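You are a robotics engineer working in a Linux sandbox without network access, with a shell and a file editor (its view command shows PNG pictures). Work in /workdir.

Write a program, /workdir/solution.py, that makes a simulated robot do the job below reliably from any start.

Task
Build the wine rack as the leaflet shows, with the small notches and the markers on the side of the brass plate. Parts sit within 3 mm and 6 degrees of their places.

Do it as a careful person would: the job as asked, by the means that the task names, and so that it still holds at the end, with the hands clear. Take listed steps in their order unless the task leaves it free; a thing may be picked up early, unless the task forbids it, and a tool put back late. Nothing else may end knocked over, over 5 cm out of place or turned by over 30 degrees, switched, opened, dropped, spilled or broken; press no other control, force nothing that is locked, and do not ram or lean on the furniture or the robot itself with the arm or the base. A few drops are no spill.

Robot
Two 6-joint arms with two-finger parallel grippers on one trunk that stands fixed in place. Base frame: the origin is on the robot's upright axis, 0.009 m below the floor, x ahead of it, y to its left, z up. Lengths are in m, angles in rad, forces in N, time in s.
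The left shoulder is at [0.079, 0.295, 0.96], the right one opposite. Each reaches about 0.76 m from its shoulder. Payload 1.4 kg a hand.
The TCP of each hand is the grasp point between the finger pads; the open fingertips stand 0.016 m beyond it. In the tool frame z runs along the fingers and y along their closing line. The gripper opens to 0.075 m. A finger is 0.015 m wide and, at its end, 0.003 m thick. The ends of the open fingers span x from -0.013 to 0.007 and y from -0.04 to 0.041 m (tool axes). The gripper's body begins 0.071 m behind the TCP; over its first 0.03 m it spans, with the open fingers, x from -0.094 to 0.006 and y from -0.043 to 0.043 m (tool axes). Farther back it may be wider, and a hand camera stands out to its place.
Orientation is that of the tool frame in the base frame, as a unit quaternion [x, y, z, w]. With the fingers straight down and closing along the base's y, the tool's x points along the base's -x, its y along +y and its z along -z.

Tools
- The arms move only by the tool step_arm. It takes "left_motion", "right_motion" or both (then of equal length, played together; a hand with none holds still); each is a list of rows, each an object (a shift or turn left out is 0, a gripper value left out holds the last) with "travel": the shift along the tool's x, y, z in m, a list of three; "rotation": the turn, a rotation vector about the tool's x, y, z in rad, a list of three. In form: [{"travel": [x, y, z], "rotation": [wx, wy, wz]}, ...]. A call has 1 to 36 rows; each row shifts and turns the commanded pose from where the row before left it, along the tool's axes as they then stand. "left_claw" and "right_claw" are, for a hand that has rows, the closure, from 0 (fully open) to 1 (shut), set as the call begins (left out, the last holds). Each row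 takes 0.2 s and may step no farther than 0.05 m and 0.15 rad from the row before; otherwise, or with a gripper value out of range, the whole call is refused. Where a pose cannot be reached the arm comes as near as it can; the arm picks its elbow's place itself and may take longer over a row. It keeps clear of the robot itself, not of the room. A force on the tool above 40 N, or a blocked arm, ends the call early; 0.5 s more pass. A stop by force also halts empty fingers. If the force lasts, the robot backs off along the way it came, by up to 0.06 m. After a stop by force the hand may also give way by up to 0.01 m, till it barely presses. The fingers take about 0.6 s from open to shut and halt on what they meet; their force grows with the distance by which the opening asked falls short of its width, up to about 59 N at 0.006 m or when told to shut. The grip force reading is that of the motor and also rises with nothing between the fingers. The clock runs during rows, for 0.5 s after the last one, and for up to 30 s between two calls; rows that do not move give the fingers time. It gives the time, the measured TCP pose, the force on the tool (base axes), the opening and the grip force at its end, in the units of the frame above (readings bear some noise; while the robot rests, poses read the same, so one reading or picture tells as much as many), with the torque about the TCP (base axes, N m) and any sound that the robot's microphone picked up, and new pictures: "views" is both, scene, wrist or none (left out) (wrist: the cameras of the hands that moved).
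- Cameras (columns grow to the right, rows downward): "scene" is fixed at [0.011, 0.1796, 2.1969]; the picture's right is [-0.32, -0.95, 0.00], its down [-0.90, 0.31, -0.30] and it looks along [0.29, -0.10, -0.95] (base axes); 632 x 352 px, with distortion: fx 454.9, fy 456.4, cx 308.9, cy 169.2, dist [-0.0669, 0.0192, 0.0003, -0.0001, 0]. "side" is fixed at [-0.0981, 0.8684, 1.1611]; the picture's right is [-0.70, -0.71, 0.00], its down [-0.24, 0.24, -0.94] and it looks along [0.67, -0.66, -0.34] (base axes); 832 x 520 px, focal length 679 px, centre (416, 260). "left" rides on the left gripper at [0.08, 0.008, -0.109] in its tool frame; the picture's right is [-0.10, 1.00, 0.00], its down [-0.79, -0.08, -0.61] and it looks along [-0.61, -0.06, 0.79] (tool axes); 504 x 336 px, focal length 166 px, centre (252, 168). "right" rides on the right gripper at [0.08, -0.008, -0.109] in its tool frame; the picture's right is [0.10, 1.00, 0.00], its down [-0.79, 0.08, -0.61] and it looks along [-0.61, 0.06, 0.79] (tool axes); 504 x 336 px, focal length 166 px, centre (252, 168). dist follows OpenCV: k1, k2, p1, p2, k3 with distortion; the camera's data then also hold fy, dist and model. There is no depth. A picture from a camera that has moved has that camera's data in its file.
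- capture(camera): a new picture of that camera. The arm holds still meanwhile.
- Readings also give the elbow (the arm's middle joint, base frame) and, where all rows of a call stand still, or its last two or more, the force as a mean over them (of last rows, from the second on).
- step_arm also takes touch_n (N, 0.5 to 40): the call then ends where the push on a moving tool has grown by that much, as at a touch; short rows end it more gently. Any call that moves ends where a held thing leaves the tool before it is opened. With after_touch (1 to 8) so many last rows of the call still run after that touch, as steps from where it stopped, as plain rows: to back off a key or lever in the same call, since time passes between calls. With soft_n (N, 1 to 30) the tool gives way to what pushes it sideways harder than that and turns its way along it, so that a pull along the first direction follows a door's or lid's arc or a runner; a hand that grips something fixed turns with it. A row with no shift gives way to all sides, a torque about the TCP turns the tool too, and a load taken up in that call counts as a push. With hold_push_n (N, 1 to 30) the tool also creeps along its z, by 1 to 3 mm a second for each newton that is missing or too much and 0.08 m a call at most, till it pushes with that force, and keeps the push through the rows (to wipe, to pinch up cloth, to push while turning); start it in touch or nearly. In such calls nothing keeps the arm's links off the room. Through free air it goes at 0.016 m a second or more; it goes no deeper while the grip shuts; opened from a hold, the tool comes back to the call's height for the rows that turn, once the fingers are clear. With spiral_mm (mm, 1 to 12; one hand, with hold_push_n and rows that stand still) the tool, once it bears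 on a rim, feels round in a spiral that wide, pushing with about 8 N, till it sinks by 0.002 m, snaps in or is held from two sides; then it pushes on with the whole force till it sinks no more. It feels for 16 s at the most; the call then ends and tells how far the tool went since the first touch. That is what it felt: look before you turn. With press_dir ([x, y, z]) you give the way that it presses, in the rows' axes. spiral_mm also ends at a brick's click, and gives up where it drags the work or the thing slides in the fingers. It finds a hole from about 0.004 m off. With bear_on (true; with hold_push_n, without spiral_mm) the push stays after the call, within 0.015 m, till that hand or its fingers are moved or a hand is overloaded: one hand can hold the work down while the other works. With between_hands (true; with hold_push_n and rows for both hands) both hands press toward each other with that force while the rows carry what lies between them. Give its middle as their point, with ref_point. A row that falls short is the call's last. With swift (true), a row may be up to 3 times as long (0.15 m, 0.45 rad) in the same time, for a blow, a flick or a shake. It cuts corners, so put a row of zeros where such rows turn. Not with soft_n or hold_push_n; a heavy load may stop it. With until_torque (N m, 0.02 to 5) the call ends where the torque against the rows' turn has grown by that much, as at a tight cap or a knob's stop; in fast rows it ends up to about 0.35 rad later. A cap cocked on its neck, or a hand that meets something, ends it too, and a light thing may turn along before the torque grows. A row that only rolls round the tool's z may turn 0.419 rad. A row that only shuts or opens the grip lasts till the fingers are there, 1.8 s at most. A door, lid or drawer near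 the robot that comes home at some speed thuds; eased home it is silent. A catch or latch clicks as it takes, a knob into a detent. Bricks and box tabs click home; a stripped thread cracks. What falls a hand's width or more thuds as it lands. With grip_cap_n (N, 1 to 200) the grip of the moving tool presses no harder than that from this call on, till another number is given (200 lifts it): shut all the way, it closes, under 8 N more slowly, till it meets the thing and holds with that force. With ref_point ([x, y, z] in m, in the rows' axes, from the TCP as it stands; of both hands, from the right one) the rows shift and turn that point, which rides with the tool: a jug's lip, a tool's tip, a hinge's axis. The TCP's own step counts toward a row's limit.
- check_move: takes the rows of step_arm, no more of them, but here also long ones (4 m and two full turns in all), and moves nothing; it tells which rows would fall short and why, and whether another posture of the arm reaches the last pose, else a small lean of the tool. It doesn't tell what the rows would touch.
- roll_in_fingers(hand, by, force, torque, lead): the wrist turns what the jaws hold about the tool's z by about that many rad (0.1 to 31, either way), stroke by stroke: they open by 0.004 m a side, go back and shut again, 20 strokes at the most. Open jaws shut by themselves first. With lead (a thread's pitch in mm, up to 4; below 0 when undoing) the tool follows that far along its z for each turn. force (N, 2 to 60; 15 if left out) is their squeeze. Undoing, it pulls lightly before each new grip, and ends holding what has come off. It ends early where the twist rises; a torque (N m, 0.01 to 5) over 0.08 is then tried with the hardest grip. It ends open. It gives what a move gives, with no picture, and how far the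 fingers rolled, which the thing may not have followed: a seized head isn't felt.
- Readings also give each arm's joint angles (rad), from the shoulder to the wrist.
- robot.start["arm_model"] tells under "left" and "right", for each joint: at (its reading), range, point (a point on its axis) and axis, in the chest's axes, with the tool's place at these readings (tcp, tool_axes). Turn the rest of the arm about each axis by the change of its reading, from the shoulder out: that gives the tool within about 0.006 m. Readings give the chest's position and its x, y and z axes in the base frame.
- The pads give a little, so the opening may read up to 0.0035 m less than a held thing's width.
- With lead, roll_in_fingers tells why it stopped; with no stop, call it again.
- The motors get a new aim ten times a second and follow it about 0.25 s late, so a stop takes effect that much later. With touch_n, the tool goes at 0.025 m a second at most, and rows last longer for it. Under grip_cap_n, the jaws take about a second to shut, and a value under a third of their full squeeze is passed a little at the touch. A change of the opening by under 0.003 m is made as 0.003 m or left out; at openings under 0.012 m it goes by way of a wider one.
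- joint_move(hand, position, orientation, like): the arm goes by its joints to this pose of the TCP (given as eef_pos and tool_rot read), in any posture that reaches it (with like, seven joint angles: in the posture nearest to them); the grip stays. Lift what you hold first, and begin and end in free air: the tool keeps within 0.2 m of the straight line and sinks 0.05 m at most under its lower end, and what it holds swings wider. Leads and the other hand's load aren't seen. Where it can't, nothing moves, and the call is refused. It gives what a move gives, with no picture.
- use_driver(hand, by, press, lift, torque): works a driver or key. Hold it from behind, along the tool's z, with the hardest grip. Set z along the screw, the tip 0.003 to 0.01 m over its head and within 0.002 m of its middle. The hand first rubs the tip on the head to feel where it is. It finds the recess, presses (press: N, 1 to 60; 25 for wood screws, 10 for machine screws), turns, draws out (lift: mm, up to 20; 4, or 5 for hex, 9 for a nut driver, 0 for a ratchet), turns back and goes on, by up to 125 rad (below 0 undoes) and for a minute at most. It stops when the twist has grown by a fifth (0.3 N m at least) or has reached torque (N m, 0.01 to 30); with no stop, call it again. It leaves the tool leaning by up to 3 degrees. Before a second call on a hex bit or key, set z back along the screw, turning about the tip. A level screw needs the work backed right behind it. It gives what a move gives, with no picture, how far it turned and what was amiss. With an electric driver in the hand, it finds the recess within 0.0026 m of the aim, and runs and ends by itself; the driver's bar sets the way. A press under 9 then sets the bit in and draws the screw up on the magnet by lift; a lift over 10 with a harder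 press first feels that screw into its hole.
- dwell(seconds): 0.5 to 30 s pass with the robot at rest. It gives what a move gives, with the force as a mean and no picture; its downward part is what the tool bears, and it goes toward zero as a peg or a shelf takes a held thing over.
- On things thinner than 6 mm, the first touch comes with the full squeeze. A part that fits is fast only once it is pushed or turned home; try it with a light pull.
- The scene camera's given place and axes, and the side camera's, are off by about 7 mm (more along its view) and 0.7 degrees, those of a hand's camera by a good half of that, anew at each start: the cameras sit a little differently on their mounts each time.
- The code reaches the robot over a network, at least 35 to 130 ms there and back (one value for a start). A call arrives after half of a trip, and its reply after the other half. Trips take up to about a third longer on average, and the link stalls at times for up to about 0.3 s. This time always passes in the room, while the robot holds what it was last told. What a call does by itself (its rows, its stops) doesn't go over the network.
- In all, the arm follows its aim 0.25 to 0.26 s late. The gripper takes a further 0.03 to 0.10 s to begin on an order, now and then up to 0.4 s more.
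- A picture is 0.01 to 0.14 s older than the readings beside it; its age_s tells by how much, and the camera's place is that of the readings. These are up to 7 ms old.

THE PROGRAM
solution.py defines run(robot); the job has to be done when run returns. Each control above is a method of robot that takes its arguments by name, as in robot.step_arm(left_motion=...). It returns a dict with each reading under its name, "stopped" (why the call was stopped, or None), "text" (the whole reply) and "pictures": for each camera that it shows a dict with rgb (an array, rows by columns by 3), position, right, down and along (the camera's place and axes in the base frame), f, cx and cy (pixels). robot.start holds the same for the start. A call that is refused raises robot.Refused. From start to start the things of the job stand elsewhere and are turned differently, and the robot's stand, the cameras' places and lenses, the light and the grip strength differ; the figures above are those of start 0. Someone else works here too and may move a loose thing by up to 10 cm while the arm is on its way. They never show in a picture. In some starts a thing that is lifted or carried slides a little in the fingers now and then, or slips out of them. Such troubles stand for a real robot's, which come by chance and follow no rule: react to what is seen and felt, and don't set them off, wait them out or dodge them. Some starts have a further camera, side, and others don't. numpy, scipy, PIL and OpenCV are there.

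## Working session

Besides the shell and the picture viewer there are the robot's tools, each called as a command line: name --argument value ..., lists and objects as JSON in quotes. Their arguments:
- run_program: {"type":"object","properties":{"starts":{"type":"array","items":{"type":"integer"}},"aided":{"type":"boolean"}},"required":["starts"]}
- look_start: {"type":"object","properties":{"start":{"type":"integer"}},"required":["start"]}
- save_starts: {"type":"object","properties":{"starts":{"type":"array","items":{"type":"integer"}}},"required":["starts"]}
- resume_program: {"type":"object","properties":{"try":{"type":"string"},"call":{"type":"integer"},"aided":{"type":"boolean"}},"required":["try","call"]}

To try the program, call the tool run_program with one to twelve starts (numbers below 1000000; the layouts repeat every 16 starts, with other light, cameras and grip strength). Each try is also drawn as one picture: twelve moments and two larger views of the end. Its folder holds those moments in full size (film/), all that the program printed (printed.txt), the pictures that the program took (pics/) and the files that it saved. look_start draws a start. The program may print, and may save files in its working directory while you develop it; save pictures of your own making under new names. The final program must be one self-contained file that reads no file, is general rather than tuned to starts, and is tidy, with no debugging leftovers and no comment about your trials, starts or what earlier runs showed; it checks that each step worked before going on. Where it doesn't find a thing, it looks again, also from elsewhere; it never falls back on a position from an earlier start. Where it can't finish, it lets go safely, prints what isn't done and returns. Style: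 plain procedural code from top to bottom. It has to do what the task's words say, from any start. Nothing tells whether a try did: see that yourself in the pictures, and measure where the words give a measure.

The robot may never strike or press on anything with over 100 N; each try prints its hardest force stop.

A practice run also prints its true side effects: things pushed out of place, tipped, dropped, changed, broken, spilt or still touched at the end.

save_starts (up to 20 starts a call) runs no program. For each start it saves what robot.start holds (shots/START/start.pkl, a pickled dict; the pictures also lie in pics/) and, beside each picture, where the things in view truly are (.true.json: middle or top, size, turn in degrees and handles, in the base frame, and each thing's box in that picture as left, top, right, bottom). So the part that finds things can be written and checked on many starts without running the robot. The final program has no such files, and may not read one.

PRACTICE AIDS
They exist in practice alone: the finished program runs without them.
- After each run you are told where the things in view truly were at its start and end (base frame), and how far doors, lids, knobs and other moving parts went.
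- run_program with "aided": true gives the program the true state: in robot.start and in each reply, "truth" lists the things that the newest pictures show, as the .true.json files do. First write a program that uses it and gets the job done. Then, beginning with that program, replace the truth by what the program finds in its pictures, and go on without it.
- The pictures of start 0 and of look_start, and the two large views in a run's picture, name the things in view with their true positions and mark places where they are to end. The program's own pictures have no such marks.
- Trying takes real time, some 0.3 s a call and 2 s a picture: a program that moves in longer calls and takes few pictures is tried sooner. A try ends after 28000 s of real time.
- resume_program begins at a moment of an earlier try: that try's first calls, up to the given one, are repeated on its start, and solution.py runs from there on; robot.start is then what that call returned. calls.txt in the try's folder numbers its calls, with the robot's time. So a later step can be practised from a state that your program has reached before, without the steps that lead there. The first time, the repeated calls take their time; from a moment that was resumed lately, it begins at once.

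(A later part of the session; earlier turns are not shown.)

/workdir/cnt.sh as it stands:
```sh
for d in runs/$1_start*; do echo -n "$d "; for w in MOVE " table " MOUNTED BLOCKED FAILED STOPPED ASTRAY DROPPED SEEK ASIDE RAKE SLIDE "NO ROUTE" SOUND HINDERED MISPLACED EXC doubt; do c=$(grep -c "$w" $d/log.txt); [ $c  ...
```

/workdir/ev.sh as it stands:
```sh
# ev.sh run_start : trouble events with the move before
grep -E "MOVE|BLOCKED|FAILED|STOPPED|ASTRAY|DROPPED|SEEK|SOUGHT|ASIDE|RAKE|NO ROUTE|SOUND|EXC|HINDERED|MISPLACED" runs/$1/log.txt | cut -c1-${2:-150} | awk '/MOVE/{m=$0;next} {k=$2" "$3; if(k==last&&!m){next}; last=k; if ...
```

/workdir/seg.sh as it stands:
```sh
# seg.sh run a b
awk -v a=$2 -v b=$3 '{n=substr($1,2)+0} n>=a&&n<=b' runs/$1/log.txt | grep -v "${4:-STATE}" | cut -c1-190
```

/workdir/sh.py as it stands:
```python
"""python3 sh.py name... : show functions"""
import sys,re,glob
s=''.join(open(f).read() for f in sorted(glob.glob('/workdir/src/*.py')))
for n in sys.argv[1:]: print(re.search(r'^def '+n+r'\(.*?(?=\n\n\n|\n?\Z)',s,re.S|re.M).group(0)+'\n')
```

run_program --starts '[60,61,62,63,64,65,67,68,70,71,74,75]' --aided true

```text
start 60: the program ran to its end; ended at 1959 s after 920 calls; force stops 0; side effects: none; picture: runs/023_start60/film.png
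truly, at the start (base frame, m): wine rack base middle [0.451, 0.079, 0.751], turned -95.0 degrees; bottle rail middle [0.506, 0.258, 0.76], turned -15.0 degrees; neck rail middle [0.437, -0.105, 0.76], turned -3.0 degrees; red wine marker middle [0.261, 0.27, 0.748], turned -138.0 degrees; rack post middle [0.306, 0.384, 0.769], turned 42.0 degrees; rack post middle [0.305, -0.003, 0.769], turned -132.0 degrees; rack post middle [0.474, 0.548, 0.769], turned 97.0 degrees; rack post middle [0.611, 0.561, 0.769], turned 85.0 degrees; bottle rail middle [0.463, 0.362, 0.76], turned -5.0 degrees; neck rail middle [0.415, -0.153, 0.76], turned -6.0 degrees; green wine marker middle [0.298, 0.156, 0.748], turned -136.0 degrees; rack post middle [0.243, 0.153, 0.769], turned -172.0 degrees; rack post middle [0.357, 0.27, 0.769], turned 1.0 degrees; rack post middle [0.237, -0.126, 0.769], turned -89.0 degrees; rack post middle [0.252, -0.29, 0.769], turned 25.0 degrees; bottle rail middle [0.477, 0.41, 0.76], turned -6.0 degrees
truly, at the end (base frame, m): wine rack base middle [0.312, 0.078, 0.751], turned -88.0 degrees; bottle rail middle [0.392, 0.08, 0.782], turned -88.0 degrees; neck rail middle [0.232, 0.076, 0.978], turned 92.0 degrees; red wine marker middle [0.232, 0.076, 0.784], turned 92.0 degrees; rack post middle [0.388, 0.189, 0.929], turned 77.0 degrees; rack post middle [0.395, -0.027, 0.831], turned -157.0 degrees; rack post middle [0.395, -0.027, 0.929], turned 30.0 degrees; rack post middle [0.228, 0.184, 0.929], turned 80.0 degrees; bottle rail middle [0.392, 0.081, 0.88], turned -88.0 degrees; neck rail middle [0.232, 0.076, 0.88], turned 92.0 degrees; green wine marker middle [0.232, 0.077, 0.882], turned 92.0 degrees; rack post middle [0.228,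 0.183, 0.831], turned -132.0 degrees; rack post middle [0.388, 0.189, 0.831], turned -169.0 degrees; rack post middle [0.235, -0.032, 0.929], turned 133.0 degrees; rack post middle [0.236, -0.032, 0.831], turned -80.0 degrees; bottle rail middle [0.392, 0.081, 0.978], turned -88.0 degrees
cfg {'turns': 80} /workdir/runs/023_start60 2
The rack is built.

start 61: the program ran to its end; ended at 1882 s after 897 calls; force stops 0; side effects: none; picture: runs/023_start61/film.png
truly, at the start (base frame, m): wine rack base middle [0.495, 0.008, 0.75], turned -4.0 degrees; bottle rail middle [0.552, 0.155, 0.759], turned -12.0 degrees; neck rail middle [0.58, -0.511, 0.759], turned -172.0 degrees; red wine marker middle [0.335, -0.202, 0.747], turned 129.0 degrees; rack post middle [0.367, 0.331, 0.768], turned 110.0 degrees; rack post middle [0.432, 0.419, 0.768], turned -98.0 degrees; rack post middle [0.311, 0.072, 0.768], turned -109.0 degrees; rack post middle [0.333, 0.137, 0.768], turned 117.0 degrees; bottle rail middle [0.646, 0.414, 0.759], turned -29.0 degrees; neck rail middle [0.495, -0.217, 0.759], turned 18.0 degrees; green wine marker middle [0.292, -0.074, 0.747], turned -79.0 degrees; rack post middle [0.306, 0.001, 0.768], turned 24.0 degrees; rack post middle [0.274, -0.145, 0.768], turned 124.0 degrees; rack post middle [0.272, -0.23, 0.768], turned 107.0 degrees; rack post middle [0.334, -0.123, 0.768], turned -86.0 degrees; bottle rail middle [0.538, 0.242, 0.759], turned -8.0 degrees
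truly, at the end (base frame, m): wine rack base middle [0.422, -0.056, 0.75], turned -24.0 degrees; bottle rail middle [0.454, 0.017, 0.879], turned -24.0 degrees; neck rail middle [0.39, -0.13, 0.977], turned 156.0 degrees; red wine marker middle [0.389, -0.129, 0.783], turned 157.0 degrees; rack post middle [0.356, 0.061, 0.83], turned -161.0 degrees; rack post middle [0.553, -0.027, 0.928], turned 175.0 degrees; rack post middle [0.291, -0.086, 0.83], turned -171.0 degrees; rack post middle [0.356, 0.061, 0.928], turned 142.0 degrees; bottle rail middle [0.455, 0.017, 0.977], turned -24.0 degrees; neck rail middle [0.39, -0.129, 0.879], turned -24.0 degrees; green wine marker middle [0.39, -0.13, 0.881], turned 156.0 degrees; rack post middle [0.489, -0.173, 0.928], turned 105.0 degrees; rack post middle [0.291, -0.086, 0.928], turned 0.0 degrees; rack post middle [0.489, -0.173, 0.83], turned 30.0 degrees; rack post middle [0.553, -0.027, 0.83], turned -24.0 degrees; bottle rail middle [0.455, 0.017, 0.781], turned -24.0 degrees
cfg {'turns': 80} /workdir/runs/023_start61 2
The rack is built.

start 62: the program ran to its end; ended at 3582 s after 1394 calls; force stops 0; side effects: none; picture: runs/023_start62/film.png
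truly, at the start (base frame, m): wine rack base middle [0.554, 0.073, 0.755], turned -89.0 degrees; bottle rail middle [0.545, 0.249, 0.764], turned -8.0 degrees; neck rail middle [0.543, -0.123, 0.764], turned 164.0 degrees; red wine marker middle [0.313, 0.089, 0.751], turned 80.0 degrees; rack post middle [0.453, 0.427, 0.773], turned 129.0 degrees; rack post middle [0.393, 0.372, 0.773], turned -25.0 degrees; rack post middle [0.372, 0.427, 0.773], turned -10.0 degrees; rack post middle [0.403, 0.166, 0.773], turned -36.0 degrees; bottle rail middle [0.631, 0.333, 0.764], turned 4.0 degrees; neck rail middle [0.528, -0.196, 0.764], turned -6.0 degrees; green wine marker middle [0.306, -0.066, 0.751], turned -146.0 degrees; rack post middle [0.357, -0.12, 0.773], turned 21.0 degrees; rack post middle [0.25, -0.3, 0.773], turned -79.0 degrees; rack post middle [0.306, 0.007, 0.773], turned 162.0 degrees; rack post middle [0.269, -0.258, 0.773], turned 89.0 degrees; bottle rail middle [0.473, 0.48, 0.764], turned -9.0 degrees
truly, at the end (base frame, m): wine rack base middle [0.409, 0.066, 0.755], turned -76.0 degrees; bottle rail middle [0.486, 0.086, 0.786], turned -76.0 degrees; neck rail middle [0.331, 0.047, 0.786], turned -76.0 degrees; red wine marker middle [0.331, 0.048, 0.787], turned 103.0 degrees; rack post middle [0.461, 0.191, 0.933], turned 35.0 degrees; rack post middle [0.305, 0.152, 0.835], turned -76.0 degrees; rack post middle [0.512, -0.019, 0.933], turned -114.0 degrees; rack post middle [0.461, 0.191, 0.835], turned -52.0 degrees; bottle rail middle [0.486, 0.086, 0.884], turned -76.0 degrees; neck rail middle [0.331, 0.048, 0.982], turned 104.0 degrees; green wine marker middle [0.331, 0.047, 0.885], turned -76.0 degrees; rack post middle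 [0.357, -0.058, 0.835], turned 26.0 degrees; rack post middle [0.305, 0.153, 0.933], turned -99.0 degrees; rack post middle [0.512, -0.019, 0.835], turned 78.0 degrees; rack post middle [0.357, -0.057, 0.933], turned 173.0 degrees; bottle rail middle [0.486, 0.086, 0.982], turned -76.0 degrees
cfg {'turns': 80} /workdir/runs/023_start62 2
Not mounted: top bar

start 63: the program ran to its end; ended at 1991 s after 906 calls; force stops 0; side effects: none; picture: runs/023_start63/film.png
truly, at the start (base frame, m): wine rack base middle [0.484, 0.152, 0.751], turned -83.0 degrees; bottle rail middle [0.419, 0.344, 0.76], turned 4.0 degrees; neck rail middle [0.44, -0.044, 0.76], turned -5.0 degrees; red wine marker middle [0.297, 0.208, 0.747], turned 110.0 degrees; rack post middle [0.227, 0.142, 0.769], turned 94.0 degrees; rack post middle [0.247, 0.473, 0.769], turned -77.0 degrees; rack post middle [0.374, 0.608, 0.769], turned -44.0 degrees; rack post middle [0.315, 0.392, 0.769], turned 172.0 degrees; bottle rail middle [0.478, 0.391, 0.76], turned 1.0 degrees; neck rail middle [0.445, -0.117, 0.76], turned 6.0 degrees; green wine marker middle [0.243, 0.399, 0.747], turned -16.0 degrees; rack post middle [0.28, 0.278, 0.769], turned -41.0 degrees; rack post middle [0.279, 0.011, 0.769], turned 157.0 degrees; rack post middle [0.354, -0.296, 0.769], turned -137.0 degrees; rack post middle [0.299, -0.3, 0.769], turned 57.0 degrees; bottle rail middle [0.422, 0.442, 0.76], turned -1.0 degrees
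truly, at the end (base frame, m): wine rack base middle [0.317, 0.048, 0.751], turned -83.0 degrees; bottle rail middle [0.396, 0.059, 0.88], turned -83.0 degrees; neck rail middle [0.238, 0.038, 0.782], turned 97.0 degrees; red wine marker middle [0.238, 0.038, 0.783], turned 97.0 degrees; rack post middle [0.383, 0.165, 0.831], turned 113.0 degrees; rack post middle [0.224, 0.145, 0.831], turned 143.0 degrees; rack post middle [0.409, -0.049, 0.929], turned -139.0 degrees; rack post middle [0.251, -0.068, 0.929], turned 20.0 degrees; bottle rail middle [0.396, 0.058, 0.978], turned -83.0 degrees; neck rail middle [0.237, 0.039, 0.978], turned 97.0 degrees; green wine marker middle [0.238, 0.04, 0.881], turned 97.0 degrees; rack post middle [0.383, 0.166, 0.929], turned 0.0 degrees; rack post middle [0.224, 0.146, 0.929], turned 168.0 degrees; rack post middle [0.41, -0.049, 0.831], turned 171.0 degrees; bottle rail middle [0.396, 0.058, 0.782], turned -83.0 degrees; neck rail middle [0.238, 0.038, 0.88], turned 97.0 degrees
cfg {'turns': 80} /workdir/runs/023_start63 2
The rack is built.

start 64: the program ran to its end; ended at 2388 s after 1005 calls; force stops 1, the hardest at 40 N; side effects: none; picture: runs/023_start64/film.png
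truly, at the start (base frame, m): wine rack base middle [0.563, 0.139, 0.762], turned -81.0 degrees; bottle rail middle [0.493, 0.308, 0.771], turned 9.0 degrees; neck rail middle [0.577, -0.042, 0.771], turned 6.0 degrees; red wine marker middle [0.33, 0.141, 0.758], turned -107.0 degrees; rack post middle [0.374, 0.216, 0.78], turned -124.0 degrees; rack post middle [0.275, 0.529, 0.78], turned 115.0 degrees; rack post middle [0.344, 0.552, 0.78], turned -137.0 degrees; rack post middle [0.301, 0.462, 0.78], turned 34.0 degrees; bottle rail middle [0.443, 0.347, 0.771], turned 10.0 degrees; neck rail middle [0.584, -0.105, 0.771], turned 4.0 degrees; green wine marker middle [0.401, 0.146, 0.758], turned -153.0 degrees; rack post middle [0.375, -0.069, 0.78], turned -14.0 degrees; rack post middle [0.522, -0.278, 0.78], turned -45.0 degrees; rack post middle [0.382, -0.213, 0.78], turned 139.0 degrees; rack post middle [0.692, -0.237, 0.78], turned -66.0 degrees; bottle rail middle [0.462, 0.429, 0.771], turned 24.0 degrees
truly, at the end (base frame, m): wine rack base middle [0.425, 0.097, 0.762], turned -67.0 degrees; bottle rail middle [0.499, 0.127, 0.793], turned -67.0 degrees; neck rail middle [0.351, 0.066, 0.989], turned 113.0 degrees; red wine marker middle [0.351, 0.066, 0.794], turned -67.0 degrees; rack post middle [0.54, 0.027, 0.94], turned -53.0 degrees; rack post middle [0.457, 0.227, 0.842], turned 4.0 degrees; rack post middle [0.54, 0.027, 0.842], turned 175.0 degrees; rack post middle [0.31, 0.165, 0.842], turned 169.0 degrees; bottle rail middle [0.499, 0.127, 0.989], turned -67.0 degrees; neck rail middle [0.351, 0.066, 0.891], turned 113.0 degrees; green wine marker middle [0.352, 0.064, 0.892], turned 113.0 degrees; rack post middle [0.393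, -0.034, 0.94], turned 14.0 degrees; rack post middle [0.458, 0.227, 0.94], turned 7.0 degrees; rack post middle [0.393, -0.034, 0.842], turned -150.0 degrees; rack post middle [0.31, 0.166, 0.94], turned -12.0 degrees; bottle rail middle [0.499, 0.127, 0.891], turned -67.0 degrees
cfg {'turns': 80} /workdir/runs/023_start64 2
The rack is built.

start 65: the program ran to its end; ended at 2021 s after 945 calls; force stops 0; side effects: none; picture: runs/023_start65/film.png
truly, at the start (base frame, m): wine rack base middle [0.582, 0.066, 0.766], turned -76.0 degrees; bottle rail middle [0.471, 0.229, 0.775], turned -166.0 degrees; neck rail middle [0.582, -0.142, 0.775], turned 5.0 degrees; red wine marker middle [0.397, -0.179, 0.762], turned 97.0 degrees; rack post middle [0.256, 0.404, 0.784], turned 91.0 degrees; rack post middle [0.322, 0.427, 0.784], turned 180.0 degrees; rack post middle [0.445, 0.01, 0.784], turned -123.0 degrees; rack post middle [0.4, -0.037, 0.784], turned 161.0 degrees; bottle rail middle [0.51, 0.3, 0.775], turned 3.0 degrees; neck rail middle [0.584, -0.22, 0.775], turned 10.0 degrees; green wine marker middle [0.34, -0.038, 0.762], turned 44.0 degrees; rack post middle [0.443, -0.086, 0.784], turned 60.0 degrees; rack post middle [0.418, -0.393, 0.784], turned 137.0 degrees; rack post middle [0.519, -0.362, 0.784], turned 175.0 degrees; rack post middle [0.38, -0.245, 0.784], turned 37.0 degrees; bottle rail middle [0.493, 0.359, 0.775], turned 9.0 degrees
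truly, at the end (base frame, m): wine rack base middle [0.391, 0.023, 0.766], turned -84.0 degrees; bottle rail middle [0.47, 0.032, 0.797], turned 96.0 degrees; neck rail middle [0.311, 0.014, 0.797], turned 96.0 degrees; red wine marker middle [0.311, 0.014, 0.798], turned 96.0 degrees; rack post middle [0.299, 0.121, 0.846], turned -91.0 degrees; rack post middle [0.459, 0.139, 0.846], turned 6.0 degrees; rack post middle [0.458, 0.139, 0.944], turned -156.0 degrees; rack post middle [0.323, -0.093, 0.846], turned -170.0 degrees; bottle rail middle [0.47, 0.031, 0.895], turned -84.0 degrees; neck rail middle [0.311, 0.014, 0.895], turned 96.0 degrees; green wine marker middle [0.311, 0.013, 0.896], turned 96.0 degrees; rack post middle [0.323, -0.093, 0.944], turned 77.0 degrees; rack post middle [0.482, -0.076, 0.944], turned -159.0 degrees; rack post middle [0.299, 0.121, 0.944], turned -139.0 degrees; rack post middle [0.482, -0.076, 0.846], turned -6.0 degrees; bottle rail middle [0.47, 0.031, 0.993], turned -84.0 degrees
cfg {'turns': 80} /workdir/runs/023_start65 2
The rack is built.

start 67: the program ran to its end; ended at 2022 s after 921 calls; force stops 2, the hardest at 40 N; side effects: none; picture: runs/023_start67/film.png
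truly, at the start (base frame, m): wine rack base middle [0.521, 0.021, 0.762], turned -84.0 degrees; bottle rail middle [0.485, 0.209, 0.771], turned -1.0 degrees; neck rail middle [0.53, -0.146, 0.771], turned 2.0 degrees; red wine marker middle [0.324, 0.164, 0.758], turned -44.0 degrees; rack post middle [0.442, 0.333, 0.78], turned 21.0 degrees; rack post middle [0.284, 0.346, 0.78], turned 92.0 degrees; rack post middle [0.413, 0.538, 0.78], turned 48.0 degrees; rack post middle [0.37, 0.378, 0.78], turned 140.0 degrees; bottle rail middle [0.475, 0.281, 0.771], turned 0.0 degrees; neck rail middle [0.447, -0.217, 0.771], turned 9.0 degrees; green wine marker middle [0.364, -0.032, 0.758], turned 55.0 degrees; rack post middle [0.322, -0.31, 0.78], turned 125.0 degrees; rack post middle [0.299, 0.101, 0.78], turned 67.0 degrees; rack post middle [0.313, -0.086, 0.78], turned 97.0 degrees; rack post middle [0.314, -0.41, 0.78], turned 124.0 degrees; bottle rail middle [0.591, 0.388, 0.771], turned 12.0 degrees
truly, at the end (base frame, m): wine rack base middle [0.365, 0.025, 0.762], turned -83.0 degrees; bottle rail middle [0.445, 0.035, 0.793], turned -83.0 degrees; neck rail middle [0.286, 0.015, 0.793], turned 97.0 degrees; red wine marker middle [0.286, 0.016, 0.794], turned -83.0 degrees; rack post middle [0.272, 0.123, 0.94], turned -105.0 degrees; rack post middle [0.299, -0.091, 0.94], turned -51.0 degrees; rack post middle [0.431, 0.143, 0.94], turned -49.0 degrees; rack post middle [0.273, 0.123, 0.842], turned -49.0 degrees; bottle rail middle [0.444, 0.035, 0.989], turned -83.0 degrees; neck rail middle [0.286, 0.016, 0.989], turned 97.0 degrees; green wine marker middle [0.285, 0.016, 0.892], turned 97.0 degrees; rack post middle [0.458, -0.072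, 0.94], turned 88.0 degrees; rack post middle [0.431, 0.142, 0.842], turned -121.0 degrees; rack post middle [0.458, -0.072, 0.842], turned 109.0 degrees; bottle rail middle [0.445, 0.035, 0.891], turned -83.0 degrees; neck rail middle [0.286, 0.016, 0.891], turned 97.0 degrees
cfg {'turns': 80} /workdir/runs/023_start67 2
The rack is built.

start 68: the program ran to its end; ended at 2352 s after 1038 calls; force stops 0; side effects: none; picture: runs/023_start68/film.png
truly, at the start (base frame, m): wine rack base middle [0.617, -0.156, 0.752], turned -99.0 degrees; bottle rail middle [0.611, 0.04, 0.761], turned -24.0 degrees; neck rail middle [0.562, -0.322, 0.761], turned -14.0 degrees; red wine marker middle [0.425, 0.114, 0.748], turned 176.0 degrees; rack post middle [0.551, 0.23, 0.77], turned 80.0 degrees; rack post middle [0.402, 0.066, 0.77], turned 89.0 degrees; rack post middle [0.446, -0.015, 0.77], turned -139.0 degrees; rack post middle [0.448, 0.209, 0.77], turned 84.0 degrees; bottle rail middle [0.627, 0.119, 0.761], turned -12.0 degrees; neck rail middle [0.525, -0.375, 0.761], turned -21.0 degrees; green wine marker middle [0.325, -0.333, 0.748], turned 126.0 degrees; rack post middle [0.385, -0.245, 0.77], turned 35.0 degrees; rack post middle [0.45, -0.121, 0.77], turned 41.0 degrees; rack post middle [0.294, -0.453, 0.77], turned 93.0 degrees; rack post middle [0.47, -0.181, 0.77], turned -6.0 degrees; bottle rail middle [0.786, 0.132, 0.761], turned 165.0 degrees
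truly, at the end (base frame, m): wine rack base middle [0.496, -0.102, 0.752], turned -40.0 degrees; bottle rail middle [0.549, -0.042, 0.783], turned -40.0 degrees; neck rail middle [0.444, -0.163, 0.783], turned -40.0 degrees; red wine marker middle [0.444, -0.163, 0.784], turned -41.0 degrees; rack post middle [0.467, 0.029, 0.93], turned 75.0 degrees; rack post middle [0.631, -0.112, 0.832], turned 74.0 degrees; rack post middle [0.362, -0.093, 0.93], turned -144.0 degrees; rack post middle [0.466, 0.029, 0.832], turned 56.0 degrees; bottle rail middle [0.549, -0.042, 0.881], turned -41.0 degrees; neck rail middle [0.444, -0.163, 0.979], turned -41.0 degrees; green wine marker middle [0.445, -0.164, 0.882], turned 139.0 degrees; rack post middle [0.527, -0.234, 0.832], turned -18.0 degrees; rack post middle [0.631, -0.112, 0.93], turned 64.0 degrees; rack post middle [0.362, -0.093, 0.832], turned 173.0 degrees; rack post middle [0.526, -0.234, 0.93], turned 4.0 degrees; bottle rail middle [0.548, -0.042, 0.979], turned 139.0 degrees
cfg {'turns': 80} /workdir/runs/023_start68 2
The rack is built.

start 70: the program ran to its end; ended at 2266 s after 999 calls; force stops 0; side effects: none; picture: runs/023_start70/film.png
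truly, at the start (base frame, m): wine rack base middle [0.606, -0.012, 0.756], turned -99.0 degrees; bottle rail middle [0.562, 0.214, 0.765], turned -12.0 degrees; neck rail middle [0.552, -0.199, 0.765], turned -14.0 degrees; red wine marker middle [0.49, 0.166, 0.752], turned -160.0 degrees; rack post middle [0.458, 0.415, 0.774], turned -83.0 degrees; rack post middle [0.579, 0.449, 0.774], turned -69.0 degrees; rack post middle [0.433, 0.194, 0.774], turned 34.0 degrees; rack post middle [0.417, 0.332, 0.774], turned 71.0 degrees; bottle rail middle [0.717, 0.242, 0.765], turned -9.0 degrees; neck rail middle [0.498, -0.251, 0.765], turned -15.0 degrees; green wine marker middle [0.427, 0.066, 0.752], turned -158.0 degrees; rack post middle [0.439, -0.079, 0.774], turned 129.0 degrees; rack post middle [0.424, -0.333, 0.774], turned -60.0 degrees; rack post middle [0.343, -0.346, 0.774], turned -79.0 degrees; rack post middle [0.381, -0.279, 0.774], turned -37.0 degrees; bottle rail middle [0.651, 0.343, 0.765], turned -21.0 degrees
truly, at the end (base frame, m): wine rack base middle [0.457, -0.102, 0.756], turned -43.0 degrees; bottle rail middle [0.511, -0.043, 0.787], turned -42.0 degrees; neck rail middle [0.403, -0.161, 0.787], turned -43.0 degrees; red wine marker middle [0.403, -0.161, 0.788], turned 137.0 degrees; rack post middle [0.482, -0.234, 0.934], turned -126.0 degrees; rack post middle [0.323, -0.088, 0.934], turned -141.0 degrees; rack post middle [0.431, 0.03, 0.836], turned 9.0 degrees; rack post middle [0.431, 0.03, 0.934], turned 62.0 degrees; bottle rail middle [0.511, -0.043, 0.983], turned -43.0 degrees; neck rail middle [0.402, -0.161, 0.983], turned -43.0 degrees; green wine marker middle [0.403, -0.161, 0.886], turned -43.0 degrees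; rack post middle [0.482, -0.234, 0.836], turned 138.0 degrees; rack post middle [0.323, -0.088, 0.836], turned 156.0 degrees; rack post middle [0.591, -0.116, 0.836], turned -99.0 degrees; rack post middle [0.591, -0.116, 0.934], turned -79.0 degrees; bottle rail middle [0.511, -0.043, 0.885], turned -43.0 degrees
cfg {'turns': 80} /workdir/runs/023_start70 2
The rack is built.

start 71: the program ran to its end; ended at 2160 s after 932 calls; force stops 0; side effects: none; picture: runs/023_start71/film.png
truly, at the start (base frame, m): wine rack base middle [0.603, 0.077, 0.765], turned -84.0 degrees; bottle rail middle [0.677, 0.309, 0.774], turned 2.0 degrees; neck rail middle [0.608, -0.098, 0.774], turned -4.0 degrees; red wine marker middle [0.402, 0.096, 0.761], turned -156.0 degrees; rack post middle [0.423, 0.164, 0.783], turned 149.0 degrees; rack post middle [0.432, 0.033, 0.783], turned -35.0 degrees; rack post middle [0.491, 0.28, 0.783], turned -63.0 degrees; rack post middle [0.676, 0.427, 0.783], turned 31.0 degrees; bottle rail middle [0.518, 0.354, 0.774], turned 0.0 degrees; neck rail middle [0.564, -0.184, 0.774], turned -8.0 degrees; green wine marker middle [0.357, 0.257, 0.761], turned 22.0 degrees; rack post middle [0.4, -0.154, 0.783], turned -67.0 degrees; rack post middle [0.404, -0.066, 0.783], turned -4.0 degrees; rack post middle [0.458, 0.096, 0.783], turned 116.0 degrees; rack post middle [0.414, -0.369, 0.783], turned 4.0 degrees; bottle rail middle [0.546, 0.606, 0.774], turned 173.0 degrees
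truly, at the end (base frame, m): wine rack base middle [0.447, 0.073, 0.765], turned -78.0 degrees; bottle rail middle [0.525, 0.091, 0.992], turned -77.0 degrees; neck rail middle [0.369, 0.056, 0.796], turned -77.0 degrees; red wine marker middle [0.369, 0.056, 0.797], turned -78.0 degrees; rack post middle [0.502, 0.196, 0.943], turned 100.0 degrees; rack post middle [0.392, -0.049, 0.943], turned -81.0 degrees; rack post middle [0.345, 0.161, 0.845], turned -122.0 degrees; rack post middle [0.345, 0.162, 0.943], turned 19.0 degrees; bottle rail middle [0.525, 0.09, 0.796], turned -78.0 degrees; neck rail middle [0.368, 0.056, 0.992], turned 103.0 degrees; green wine marker middle [0.369, 0.056, 0.895], turned -77.0 degrees; rack post middle [0.548, -0.015, 0.943], turned -29.0 degrees; rack post middle [0.392, -0.049, 0.845], turned 1.0 degrees; rack post middle [0.502, 0.196, 0.845], turned 94.0 degrees; rack post middle [0.548, -0.015, 0.845], turned -1.0 degrees; bottle rail middle [0.525, 0.091, 0.894], turned 102.0 degrees
cfg {'turns': 80} /workdir/runs/023_start71 2
The rack is built.

start 74: the program ran to its end; ended at 2384 s after 1099 calls; force stops 0; side effects: none; picture: runs/023_start74/film.png
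truly, at the start (base frame, m): wine rack base middle [0.536, 0.069, 0.753], turned -2.0 degrees; bottle rail middle [0.487, 0.305, 0.762], turned -6.0 degrees; neck rail middle [0.548, -0.071, 0.762], turned -1.0 degrees; red wine marker middle [0.339, 0.067, 0.749], turned -119.0 degrees; rack post middle [0.332, 0.194, 0.771], turned -29.0 degrees; rack post middle [0.58, 0.218, 0.771], turned 112.0 degrees; rack post middle [0.41, 0.239, 0.771], turned 38.0 degrees; rack post middle [0.748, 0.481, 0.771], turned -148.0 degrees; bottle rail middle [0.511, 0.381, 0.762], turned -4.0 degrees; neck rail middle [0.536, -0.122, 0.762], turned -3.0 degrees; green wine marker middle [0.523, 0.228, 0.749], turned -118.0 degrees; rack post middle [0.431, -0.169, 0.771], turned 148.0 degrees; rack post middle [0.35, -0.093, 0.771], turned 0.0 degrees; rack post middle [0.34, -0.231, 0.771], turned 50.0 degrees; rack post middle [0.303, -0.126, 0.771], turned -70.0 degrees; bottle rail middle [0.529, 0.43, 0.762], turned -1.0 degrees
truly, at the end (base frame, m): wine rack base middle [0.438, 0.016, 0.753], turned 24.0 degrees; bottle rail middle [0.405, 0.089, 0.784], turned 24.0 degrees; neck rail middle [0.471, -0.057, 0.784], turned 24.0 degrees; red wine marker middle [0.471, -0.056, 0.785], turned -156.0 degrees; rack post middle [0.306, 0.044, 0.833], turned 10.0 degrees; rack post middle [0.569, -0.012, 0.833], turned 107.0 degrees; rack post middle [0.503, 0.133, 0.833], turned 55.0 degrees; rack post middle [0.306, 0.045, 0.931], turned 160.0 degrees; bottle rail middle [0.405, 0.089, 0.98], turned 24.0 degrees; neck rail middle [0.471, -0.056, 0.882], turned 24.0 degrees; green wine marker middle [0.47, -0.057, 0.883], turned 24.0 degrees; rack post middle [0.372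, -0.101, 0.833], turned 180.0 degrees; rack post middle [0.503, 0.133, 0.931], turned 11.0 degrees; rack post middle [0.569, -0.012, 0.931], turned 62.0 degrees; rack post middle [0.372, -0.101, 0.931], turned 152.0 degrees; bottle rail middle [0.405, 0.089, 0.882], turned 24.0 degrees
cfg {'turns': 80} /workdir/runs/023_start74 2
The rack is built.

start 75: the program ran to its end; ended at 2249 s after 1010 calls; force stops 0; side effects: none; picture: runs/023_start75/film.png
truly, at the start (base frame, m): wine rack base middle [0.558, 0.018, 0.761], turned -105.0 degrees; bottle rail middle [0.571, 0.2, 0.77], turned 173.0 degrees; neck rail middle [0.443, -0.145, 0.77], turned -11.0 degrees; red wine marker middle [0.418, 0.28, 0.758], turned 109.0 degrees; rack post middle [0.482, 0.427, 0.779], turned 136.0 degrees; rack post middle [0.409, 0.203, 0.779], turned -111.0 degrees; rack post middle [0.564, 0.465, 0.779], turned 155.0 degrees; rack post middle [0.714, 0.447, 0.779], turned 26.0 degrees; bottle rail middle [0.606, 0.272, 0.77], turned -15.0 degrees; neck rail middle [0.488, -0.213, 0.77], turned -8.0 degrees; green wine marker middle [0.373, 0.055, 0.758], turned 166.0 degrees; rack post middle [0.3, -0.251, 0.779], turned -103.0 degrees; rack post middle [0.361, -0.085, 0.779], turned -102.0 degrees; rack post middle [0.432, -0.307, 0.779], turned 9.0 degrees; rack post middle [0.365, -0.013, 0.779], turned 43.0 degrees; bottle rail middle [0.665, 0.323, 0.77], turned -6.0 degrees
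truly, at the end (base frame, m): wine rack base middle [0.466, -0.028, 0.761], turned -46.0 degrees; bottle rail middle [0.524, 0.027, 0.792], turned 134.0 degrees; neck rail middle [0.408, -0.083, 0.792], turned -46.0 degrees; red wine marker middle [0.407, -0.083, 0.794], turned 134.0 degrees; rack post middle [0.598, -0.051, 0.939], turned 126.0 degrees; rack post middle [0.449, 0.105, 0.841], turned -113.0 degrees; rack post middle [0.483, -0.161, 0.939], turned 59.0 degrees; rack post middle [0.333, -0.006, 0.939], turned -28.0 degrees; bottle rail middle [0.524, 0.027, 0.89], turned -46.0 degrees; neck rail middle [0.408, -0.084, 0.89], turned -46.0 degrees; green wine marker middle [0.407, -0.083, 0.892], turned 134.0 degrees; rack post middle [0.333, -0.005, 0.841], turned -145.0 degrees; rack post middle [0.483, -0.161, 0.841], turned -117.0 degrees; rack post middle [0.598, -0.051, 0.841], turned 18.0 degrees; rack post middle [0.449, 0.105, 0.939], turned -70.0 degrees; bottle rail middle [0.524, 0.027, 0.988], turned -46.0 degrees
cfg {'turns': 80} /workdir/runs/023_start75 2
The rack is built.
```

```bash
cd /workdir && sh cnt.sh 023; sh ev.sh 023_start62 160 | head -120
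```

```text
runs/023_start60 MOVE:24  table :4 MOUNTED:23 FAILED:1 SLIDE:1 doubt:30 
runs/023_start61 MOVE:25  table :5 MOUNTED:23 FAILED:1 SLIDE:1 doubt:23 
runs/023_start62 MOVE:25  table :7 MOUNTED:20 SEEK:25 RAKE:27 SLIDE:1 doubt:19 
runs/023_start63 MOVE:26  table :7 MOUNTED:22 SLIDE:1 doubt:16 
runs/023_start64 MOVE:27  table :8 MOUNTED:22 STOPPED:1 SLIDE:2 HINDERED:1 doubt:52 
runs/023_start65 MOVE:26  table :6 MOUNTED:23 FAILED:1 SLIDE:1 doubt:28 
runs/023_start67 MOVE:28  table :8 MOUNTED:22 FAILED:3 STOPPED:2 SEEK:3 RAKE:1 SLIDE:1 HINDERED:2 doubt:20 
runs/023_start68 MOVE:29  table :9 MOUNTED:23 FAILED:1 STOPPED:2 SLIDE:1 doubt:6 
runs/023_start70 MOVE:27  table :6 MOUNTED:23 FAILED:2 SEEK:1 ASIDE:3 RAKE:1 SLIDE:1 HINDERED:2 doubt:17 
runs/023_start71 MOVE:27  table :8 MOUNTED:22 SLIDE:1 doubt:40 
runs/023_start74 MOVE:30  table :9 MOUNTED:24 FAILED:2 SLIDE:1 doubt:33 
runs/023_start75 MOVE:28  table :8 MOUNTED:23 FAILED:1 SLIDE:1 doubt:15 
[839] MOVE top8 right slot 0.9881 [ 0.431 -0.035  0.997]
[869] RAKE top9 left [ 0.891  0.297 -0.342  0.706  0.516  0.77 ] [-0.171 -0.057 -0.   ]
[879] SEEK top9 False
[892] SOUGHT top9 True [ 0.721  0.517  0.739  0.     0.    -1.385]
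[892] RAKE top9 left [ 0.893  0.294 -0.342  0.707  0.513  0.77 ] [-0.171 -0.056 -0.   ]
[900] SEEK top9 False
[912] SOUGHT top9 True [ 0.717  0.516  0.739  0.     0.    -1.396]
[912] RAKE top9 left [ 0.893  0.293 -0.342  0.703  0.511  0.77 ] [-0.171 -0.056 -0.   ]
[921] SEEK top9 False
[933] SOUGHT top9 True [ 0.714  0.515  0.739  0.     0.    -1.384]
[933] RAKE top9 left [ 0.893  0.293 -0.342  0.7    0.51   0.77 ] [-0.171 -0.056 -0.   ]
[943] SEEK top9 False
[955] SOUGHT top9 True [ 0.712  0.513  0.739  0.     0.    -1.403]
[955] RAKE top9 left [ 0.893  0.292 -0.342  0.698  0.508  0.77 ] [-0.162 -0.053 -0.   ]
[963] SEEK top9 False
[975] SOUGHT top9 True [ 0.716  0.513  0.751  1.29  -1.074 -1.074]
[975] RAKE top9 left [ 0.862  0.281 -0.423  0.692  0.506  0.776] [-0.181 -0.059 -0.   ]
[984] SEEK top9 True
[1000] SOUGHT top9 True [ 0.711  0.513  0.739  0.     0.    -1.393]
[1000] RAKE top9 left [ 0.893  0.293 -0.342  0.696  0.509  0.77 ] [-0.162 -0.053 -0.   ]
[1009] SEEK top9 False
[1023] SOUGHT top9 True [ 0.708  0.512  0.739  0.     0.    -1.408]
[1023] RAKE top9 left [ 0.823  0.269 -0.5    0.695  0.507  0.773] [-0.181 -0.059 -0.   ]
[1031] SEEK top9 False
[1044] SOUGHT top9 True [ 0.707  0.512  0.739  0.     0.    -1.387]
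[1044] RAKE top9 left [ 0.823  0.269 -0.5    0.694  0.508  0.773] [-0.181 -0.059 -0.   ]
[1052] SEEK top9 False
[1065] SOUGHT top9 True [ 0.705  0.509  0.742  0.005 -0.009 -1.421]
[1065] RAKE top9 left [ 0.824  0.267 -0.5    0.692  0.504  0.776] [-0.181 -0.058 -0.   ]
[1074] SEEK top9 False
[1086] SOUGHT top9 True [ 0.704  0.509  0.739  0.     0.    -1.415]
[1086] RAKE top9 left [ 0.824  0.268 -0.5    0.691  0.505  0.773] [-0.181 -0.059 -0.   ]
[1094] SEEK top9 False
[1106] SOUGHT top9 True [ 0.707  0.509  0.739  0.     0.    -1.434]
[1106] RAKE top9 left [ 0.824  0.266 -0.5    0.694  0.505  0.773] [-0.181 -0.058 -0.   ]
[1116] SEEK top9 False
[1128] SOUGHT top9 True [ 0.707  0.51   0.739  0.     0.    -1.427]
[1128] RAKE top9 left [ 0.824  0.267 -0.5    0.694  0.505  0.773] [-0.181 -0.059 -0.   ]
[1137] SEEK top9 False
[1149] SOUGHT top9 True [ 0.707  0.51   0.739  0.     0.    -1.427]
[1149] RAKE top9 left [ 0.824  0.267 -0.5    0.694  0.506  0.773] [-0.181 -0.059 -0.   ]
[1157] SEEK top9 False
[1169] SOUGHT top9 True [ 0.709  0.508  0.739  0.     0.    -1.435]
[1169] RAKE top9 left [ 0.825  0.265 -0.5    0.695  0.504  0.773] [-0.181 -0.058 -0.   ]
[1178] SEEK top9 False
[1190] SOUGHT top9 True [ 0.709  0.508  0.739  0.     0.    -1.419]
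[1190] RAKE top9 left [ 0.825  0.265 -0.5    0.695  0.504  0.773] [-0.181 -0.058 -0.   ]
[1199] SEEK top9 False
[1211] SOUGHT top9 True [ 0.707  0.507  0.739  0.     0.    -1.429]
[1211] RAKE top9 left [ 0.825  0.264 -0.5    0.694  0.503  0.773] [-0.181 -0.058 -0.   ]
[1219] SEEK top9 False
[1231] SOUGHT top9 True [ 0.708  0.507  0.739  0.     0.    -1.422]
[1231] RAKE top9 left [ 0.825  0.264 -0.5    0.694  0.503  0.773] [-0.181 -0.058 -0.   ]
[1239] SEEK top9 False
[1251] SOUGHT top9 True [ 0.711  0.507  0.739  0.     0.    -1.431]
[1251] RAKE top9 left [ 0.825  0.262 -0.5    0.698  0.502  0.773] [-0.181 -0.057 -0.   ]
[1259] SEEK top9 False
[1271] SOUGHT top9 True [ 0.711  0.508  0.739  0.     0.    -1.407]
[1271] RAKE top9 left [ 0.825  0.263 -0.5    0.698  0.504  0.773] [-0.181 -0.058 -0.   ]
[1279] SEEK top9 False
[1291] SOUGHT top9 True [ 0.713  0.508  0.739  0.     0.    -1.401]
[1291] RAKE top9 left [ 0.825  0.263 -0.5    0.699  0.504  0.773] [-0.191 -0.061 -0.   ]
[1299] SEEK top9 False
[1311] SOUGHT top9 True [ 0.716  0.509  0.739  0.     0.    -1.422]
[1311] RAKE top9 left [ 0.895  0.285 -0.342  0.701  0.504  0.77 ] [-0.162 -0.052 -0.   ]
[1320] SEEK top9 False
[1332] SOUGHT top9 True [ 0.711  0.509  0.739  0.     0.    -1.438]
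[1332] RAKE top9 left [ 0.824  0.265 -0.5    0.698  0.505  0.773] [-0.181 -0.058 -0.   ]
[1340] SEEK top9 False
[1353] SOUGHT top9 True [ 0.711  0.506  0.739  0.     0.    -1.431]
[1353] RAKE top9 left [ 0.826  0.261 -0.5    0.698  0.501  0.773] [-0.181 -0.057 -0.   ]
[1361] SEEK top9 False
[1373] SOUGHT top9 True [ 0.71   0.507  0.739  0.     0.    -1.431]
[1373] RAKE top9 left [ 0.825  0.263 -0.5    0.696  0.503  0.773] [-0.181 -0.058 -0.   ]
[1381] SEEK top9 False
[1393] SOUGHT top9 True [ 0.711  0.505  0.739  0.     0.    -1.428]
```

```bash
cd /workdir && python3 sh.py plan_raking rake_in make_way_to build; ls runs/023_start62 | head -20; sh seg.sh 023_start62 865 893 | cut -c1-220 | head -60
```

```text
def plan_raking(part):
    """An arm, the pose in which its shut fingers reach behind a far part or else onto it, and the way to draw."""
    options, frame, shape = [], where(part), part.shape
    shares, beyond, tilts, rolls = lattice(np.linspace(-.8, .8, 9), (0, .025, .03, .035, .04, .045, .05),
                                           np.radians(np.arange(30, 71, 5)), np.radians(np.arange(-90, 91, 45))).T
    spots = carry(frame, shape.middle + np.outer(shares * shape.high[0], X))
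    heights = np.where(beyond, table_height() + .008, carry(frame, shape.inside)[:, 2].max() + .006)
    for arm in world.arms:
        bearings = turn(2, np.arctan2(*(spots - arm.shoulder[:3, 3]).T[1::-1]))
        tips = np.c_[(spots + beyond[:, None] * bearings[:, :3, 0])[:, :2], heights]
        tools = pose(tips) @ bearings @ turn(1, -tilts) @ turn(2, rolls) @ turn(1, np.pi) @ pose(-.016 * Z)
        costs = np.where(beyond, tool_costs(arm, tools, 0, obstacles(), HOVER),
                         tool_costs(arm, tools, 0, obstacles(part), HOVER) + 6) + 4 * abs(shares)
        best = costs.argmin()
        pulls = pose(np.outer(np.arange(0, .26, .01), -bearings[best, :3, 0]))
        gaps = clearance(carry_balls(pulls @ frame, shape.balls), obstacles(part))
        free = (gaps > min(gaps[0] - .004, .02)) & np.isfinite(tool_costs(arm, pulls @ tools[best], 0, obstacles(part), HOVER))
        free &= norm((pulls @ tools[best] - arm.shoulder)[:, :2, 3], axis=1) > .47
        if free[:6].all():
            options.append((costs[best], arm, tools[best], pulls[np.cumprod(free).sum() - 1]))
    return min(options, key=lambda option: option[0])[1:] if options else None

def rake_in(part):
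    """Draws a part that lies too far off for a grasp toward the robot. Tells whether there was a way to."""
    plan = plan_raking(part)
    if not plan:
        return False
    arm, tool, pull = plan
    debug('RAKE', tag(part), arm.name, tool[:3, 2:].T.ravel(), pull[:3, 3])  #D
    grip = inv(where(part)) @ tool
    park(other_arm(arm))
    set_opening(arm, 0)
    if travel_to(arm, raised(tool, HOVER)):
        look(arm.name)
        if not part.amiss and miss(arm, tool, where(part) @ grip) < .008:
            tool = where(part) @ grip
            if settle_at(arm, raised(tool, .003), .003) and press(arm, raised(tool, -.006), 0):
                ease(arm, pull @ raised(tool, -.006), .008)
                assume(part, world.table, pull @ where(part), 1)
            withdraw(arm, HOVER)
            part.found, part.misses = False, 2
    part.failures += .5
    return True

def make_way_to(part):
    """Clears away a neighbour that keeps the hand from a part, or draws the part nearer."""
    if picking_cost(part, obstacles(part)) < 3:
        return False
    if np.isinf(picking_cost(part, blocks_of(fixtures() + [rack_bulk()]))) and rake_in(part):
        return True
    others = [other for other in loose_parts() if other is not part and norm(middle_of(other) - middle_of(part)) < .2]
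    others.sort(key=lambda other: norm(middle_of(other) - middle_of(part))
                - min(picking_cost(part, blocks_of(fixtures() + [(other.shape, where(other))])), 9))
    world.reserved = blocks_of([(world.base.shape, world.site), (Bag(blocks=[(pose(), (0, 0, .1, .15))]), pose(middle_of(part)))])
    return clear_away(others) or rake_in(part)

def build():
    for action in range(MOST_ACTIONS):
        if debug_save() > DBG.turns: break  #D
        holders = [arm for arm in world.arms if held_by(arm)]
        if holders:
            put_aside(holders[0])
        elif doubtful_things():
            seek(doubtful_things()[0])
        elif not (world.base.found or seek(world.base)):
            raise RuntimeError('the base was not found')
        elif jolted_markers():
            marker = jolted_markers()[0]
            debug('RECHECK', tag(marker))  #D
            loosen(marker, .3)
            check_mounted(marker, marker.slot, [], .0023)
        elif vacant_slots():
            world.placed = any(part.slot for part in world.parts) or bring_base()
            if world.placed:
                mount_next()
        else:
            break

calls.pkl
calls.txt
film
film.png
log.txt
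look0040.jpg
look0040.pkl
look0043.jpg
look0043.pkl
look0048.jpg
look0048.pkl
look0051.jpg
look0051.pkl
look0058.jpg
look0058.pkl
look0063.jpg
look0063.pkl
look0066.jpg
look0066.pkl
look0071.jpg
[869] MOUNTED top8 [ 0.6  0.1 -0.2] 0.8482
[869] RAKE top9 left [ 0.891  0.297 -0.342  0.706  0.516  0.77 ] [-0.171 -0.057 -0.   ]
[875]    settle 0.9 [-0.  2. -4.  4. -1.  4.] [ 0.  0. -0.  0. -0. -0.]
[879] SEEK top9 False
[886] detect top bar 0.8571 0.8027 0 [ 0.721  0.517  0.739  0.     0.    -1.387] [0.86 0.74 0.71 0.72 0.57 0.59 0.86 0.74 0.72 0.71 0.86 0.74 0.72 0.71 0.86 0.74 0.65 0.71 0.86 0.74 0.65 0.7
[889] detect top bar 0.8797 0.7959 0 [ 0.721  0.518  0.739  0.     0.    -1.388] [0.88 0.76 0.71 0.72 0.6  0.61 0.88 0.76 0.71 0.3  0.88 0.76 0.71 0.7  0.85 0.76 0.71 0.7  0.88 0.76 0.3  0.5
[892] detect top bar 0.8836 0.8288 0 [ 0.721  0.517  0.739  0.     0.    -1.385] [0.88 0.76 0.72 0.72 0.59 0.57 0.88 0.76 0.71 0.71 0.88 0.2  0.71 0.33 0.88 0.74 0.71 0.38 0.88 0.76 0.71 0.7
[892] SOUGHT top9 True [ 0.721  0.517  0.739  0.     0.    -1.385]
[892] RAKE top9 left [ 0.893  0.294 -0.342  0.707  0.513  0.77 ] [-0.171 -0.056 -0.   ]
```

```bash
cd /workdir && sed -n 868,882p runs/023_start62/calls.txt | cut -c1-260; ls runs/023_start62/look08[6-9]*.jpg; python3 sh.py press ease settle_at withdraw tool_costs strain picking_cost; grep -n "RAKE" runs/02[0-3]*/log.txt | grep -v start62 | cut -c1-200
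```

```text
868 1875.9 s dwell
869 1875.9 s capture
870 1882.0 s step_arm
871 1883.8 s step_arm
872 1890.3 s step_arm
873 1891.4 s dwell
874 1891.4 s capture
875 1899.1 s step_arm
876 1904.3 s step_arm
877 1912.0 s step_arm
878 1916.6 s step_arm
879 1922.8 s step_arm
880 1930.7 s step_arm
881 1934.8 s step_arm
882 1935.9 s dwell
runs/023_start62/look0864.jpg
runs/023_start62/look0869.jpg
runs/023_start62/look0874.jpg
runs/023_start62/look0883.jpg
runs/023_start62/look0886.jpg
runs/023_start62/look0889.jpg
runs/023_start62/look0892.jpg
runs/023_start62/look0895.jpg
def press(arm, tool, force):
    """Goes toward a pose and bears down with about that force, by leading each soft joint by its share."""
    frames = link_frames(arm)
    lead = -force * jacobian(frames, frames[6][:3, 3])[2] / STIFFNESS
    goal = command_for(arm, angles_for(arm.parent.local, tool)[0]) + lead
    return step([arm], [shaken(np.linspace(arm.command, goal, 7)[1:])])

def ease(arm, tool, spacing=.005):
    return step([arm], [shaken(straight_path(arm, tool, spacing))])

def settle_at(arm, tool, tolerance):
    return settle(arm, tool, lambda leeway: miss(arm, tool, where(arm)) < leeway * tolerance)

def withdraw(arm, height):
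    """Moves the hand straight up, or down, by as much of the height as the arm reaches."""
    tools = raised(where(arm), np.linspace(0, height, 13))
    ease(arm, tools[np.cumprod(np.isfinite(strain(arm, tools[1:], .3)[1])).sum()], .007)

def tool_costs(arm, tools, opening, blocks, lift):
    """The cost of bringing the open hand down to each tool pose from a little above it."""
    angles, costs = strain(arm, tools)
    angles, costs = angles.reshape(-1, 6), np.maximum(costs, strain(arm, raised(tools, lift))[1] / 2).ravel()
    usable = np.flatnonzero(np.isfinite(costs))
    for some in np.array_split(usable, len(usable) // 2000 + 1):
        pieces = arm_balls(chain(arm.parent.local, angles[some]), opening)
        balls = np.concatenate(pieces[1:] + [pieces[-1][:, -1:] + [0, 0, rise, 0] for rise in (lift / 2, lift)], -2)
        gap = np.min([clearance(balls * [1, 1, 1, 1.15], blocks), shelf_gap(arm, angles[some]),
                      ball_gap(pieces[-1], np.concatenate(pieces[:2], -2))], 0)
        floor = (balls[..., 2] - 1.2 * balls[..., 3]).min(-1) - table_height()
        costs[some] += np.where(np.minimum(gap, floor) > .002, .006 / np.maximum(gap, .002), np.inf)
    return costs.reshape(tools.shape[:-2])

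def strain(arm, tools, reserve=1):
    """Joint angles for tool poses, and a cost that grows toward the arm's limits and is infinite beyond."""
    angles, slack = angles_for(arm.parent.local, tools)
    margin = np.minimum(angles - arm.local[0] - LOWEST, HIGHEST - angles + arm.local[0]).min(-1)
    costs = .012 / np.maximum(slack, 1e-3) + .06 / np.maximum(margin, 1e-3) + .3 * (angles[..., 4] / 1.1) ** 4
    return angles, np.where(np.minimum(slack / .003, margin / .07) > reserve * world.caution, costs, np.inf)

def picking_cost(part, blocks):
    return holds_at(part, where(part)[None], blocks)[0].min()

runs/022_start54/log.txt:490:[841] RAKE top9 left [ 0.613  0.194 -0.766  0.709  0.505  0.754] [-0.2   -0.063 -0.   ]
runs/023_start67/log.txt:486:[853] RAKE top8 right [ 0.635 -0.101 -0.766  0.655 -0.394  0.765] [-0.128  0.02  -0.   ]
runs/023_start70/log.txt:548:[914] RAKE top9 left [ 0.612  0.195 -0.766  0.711  0.508  0.761] [-0.2   -0.064 -0.   ]
```

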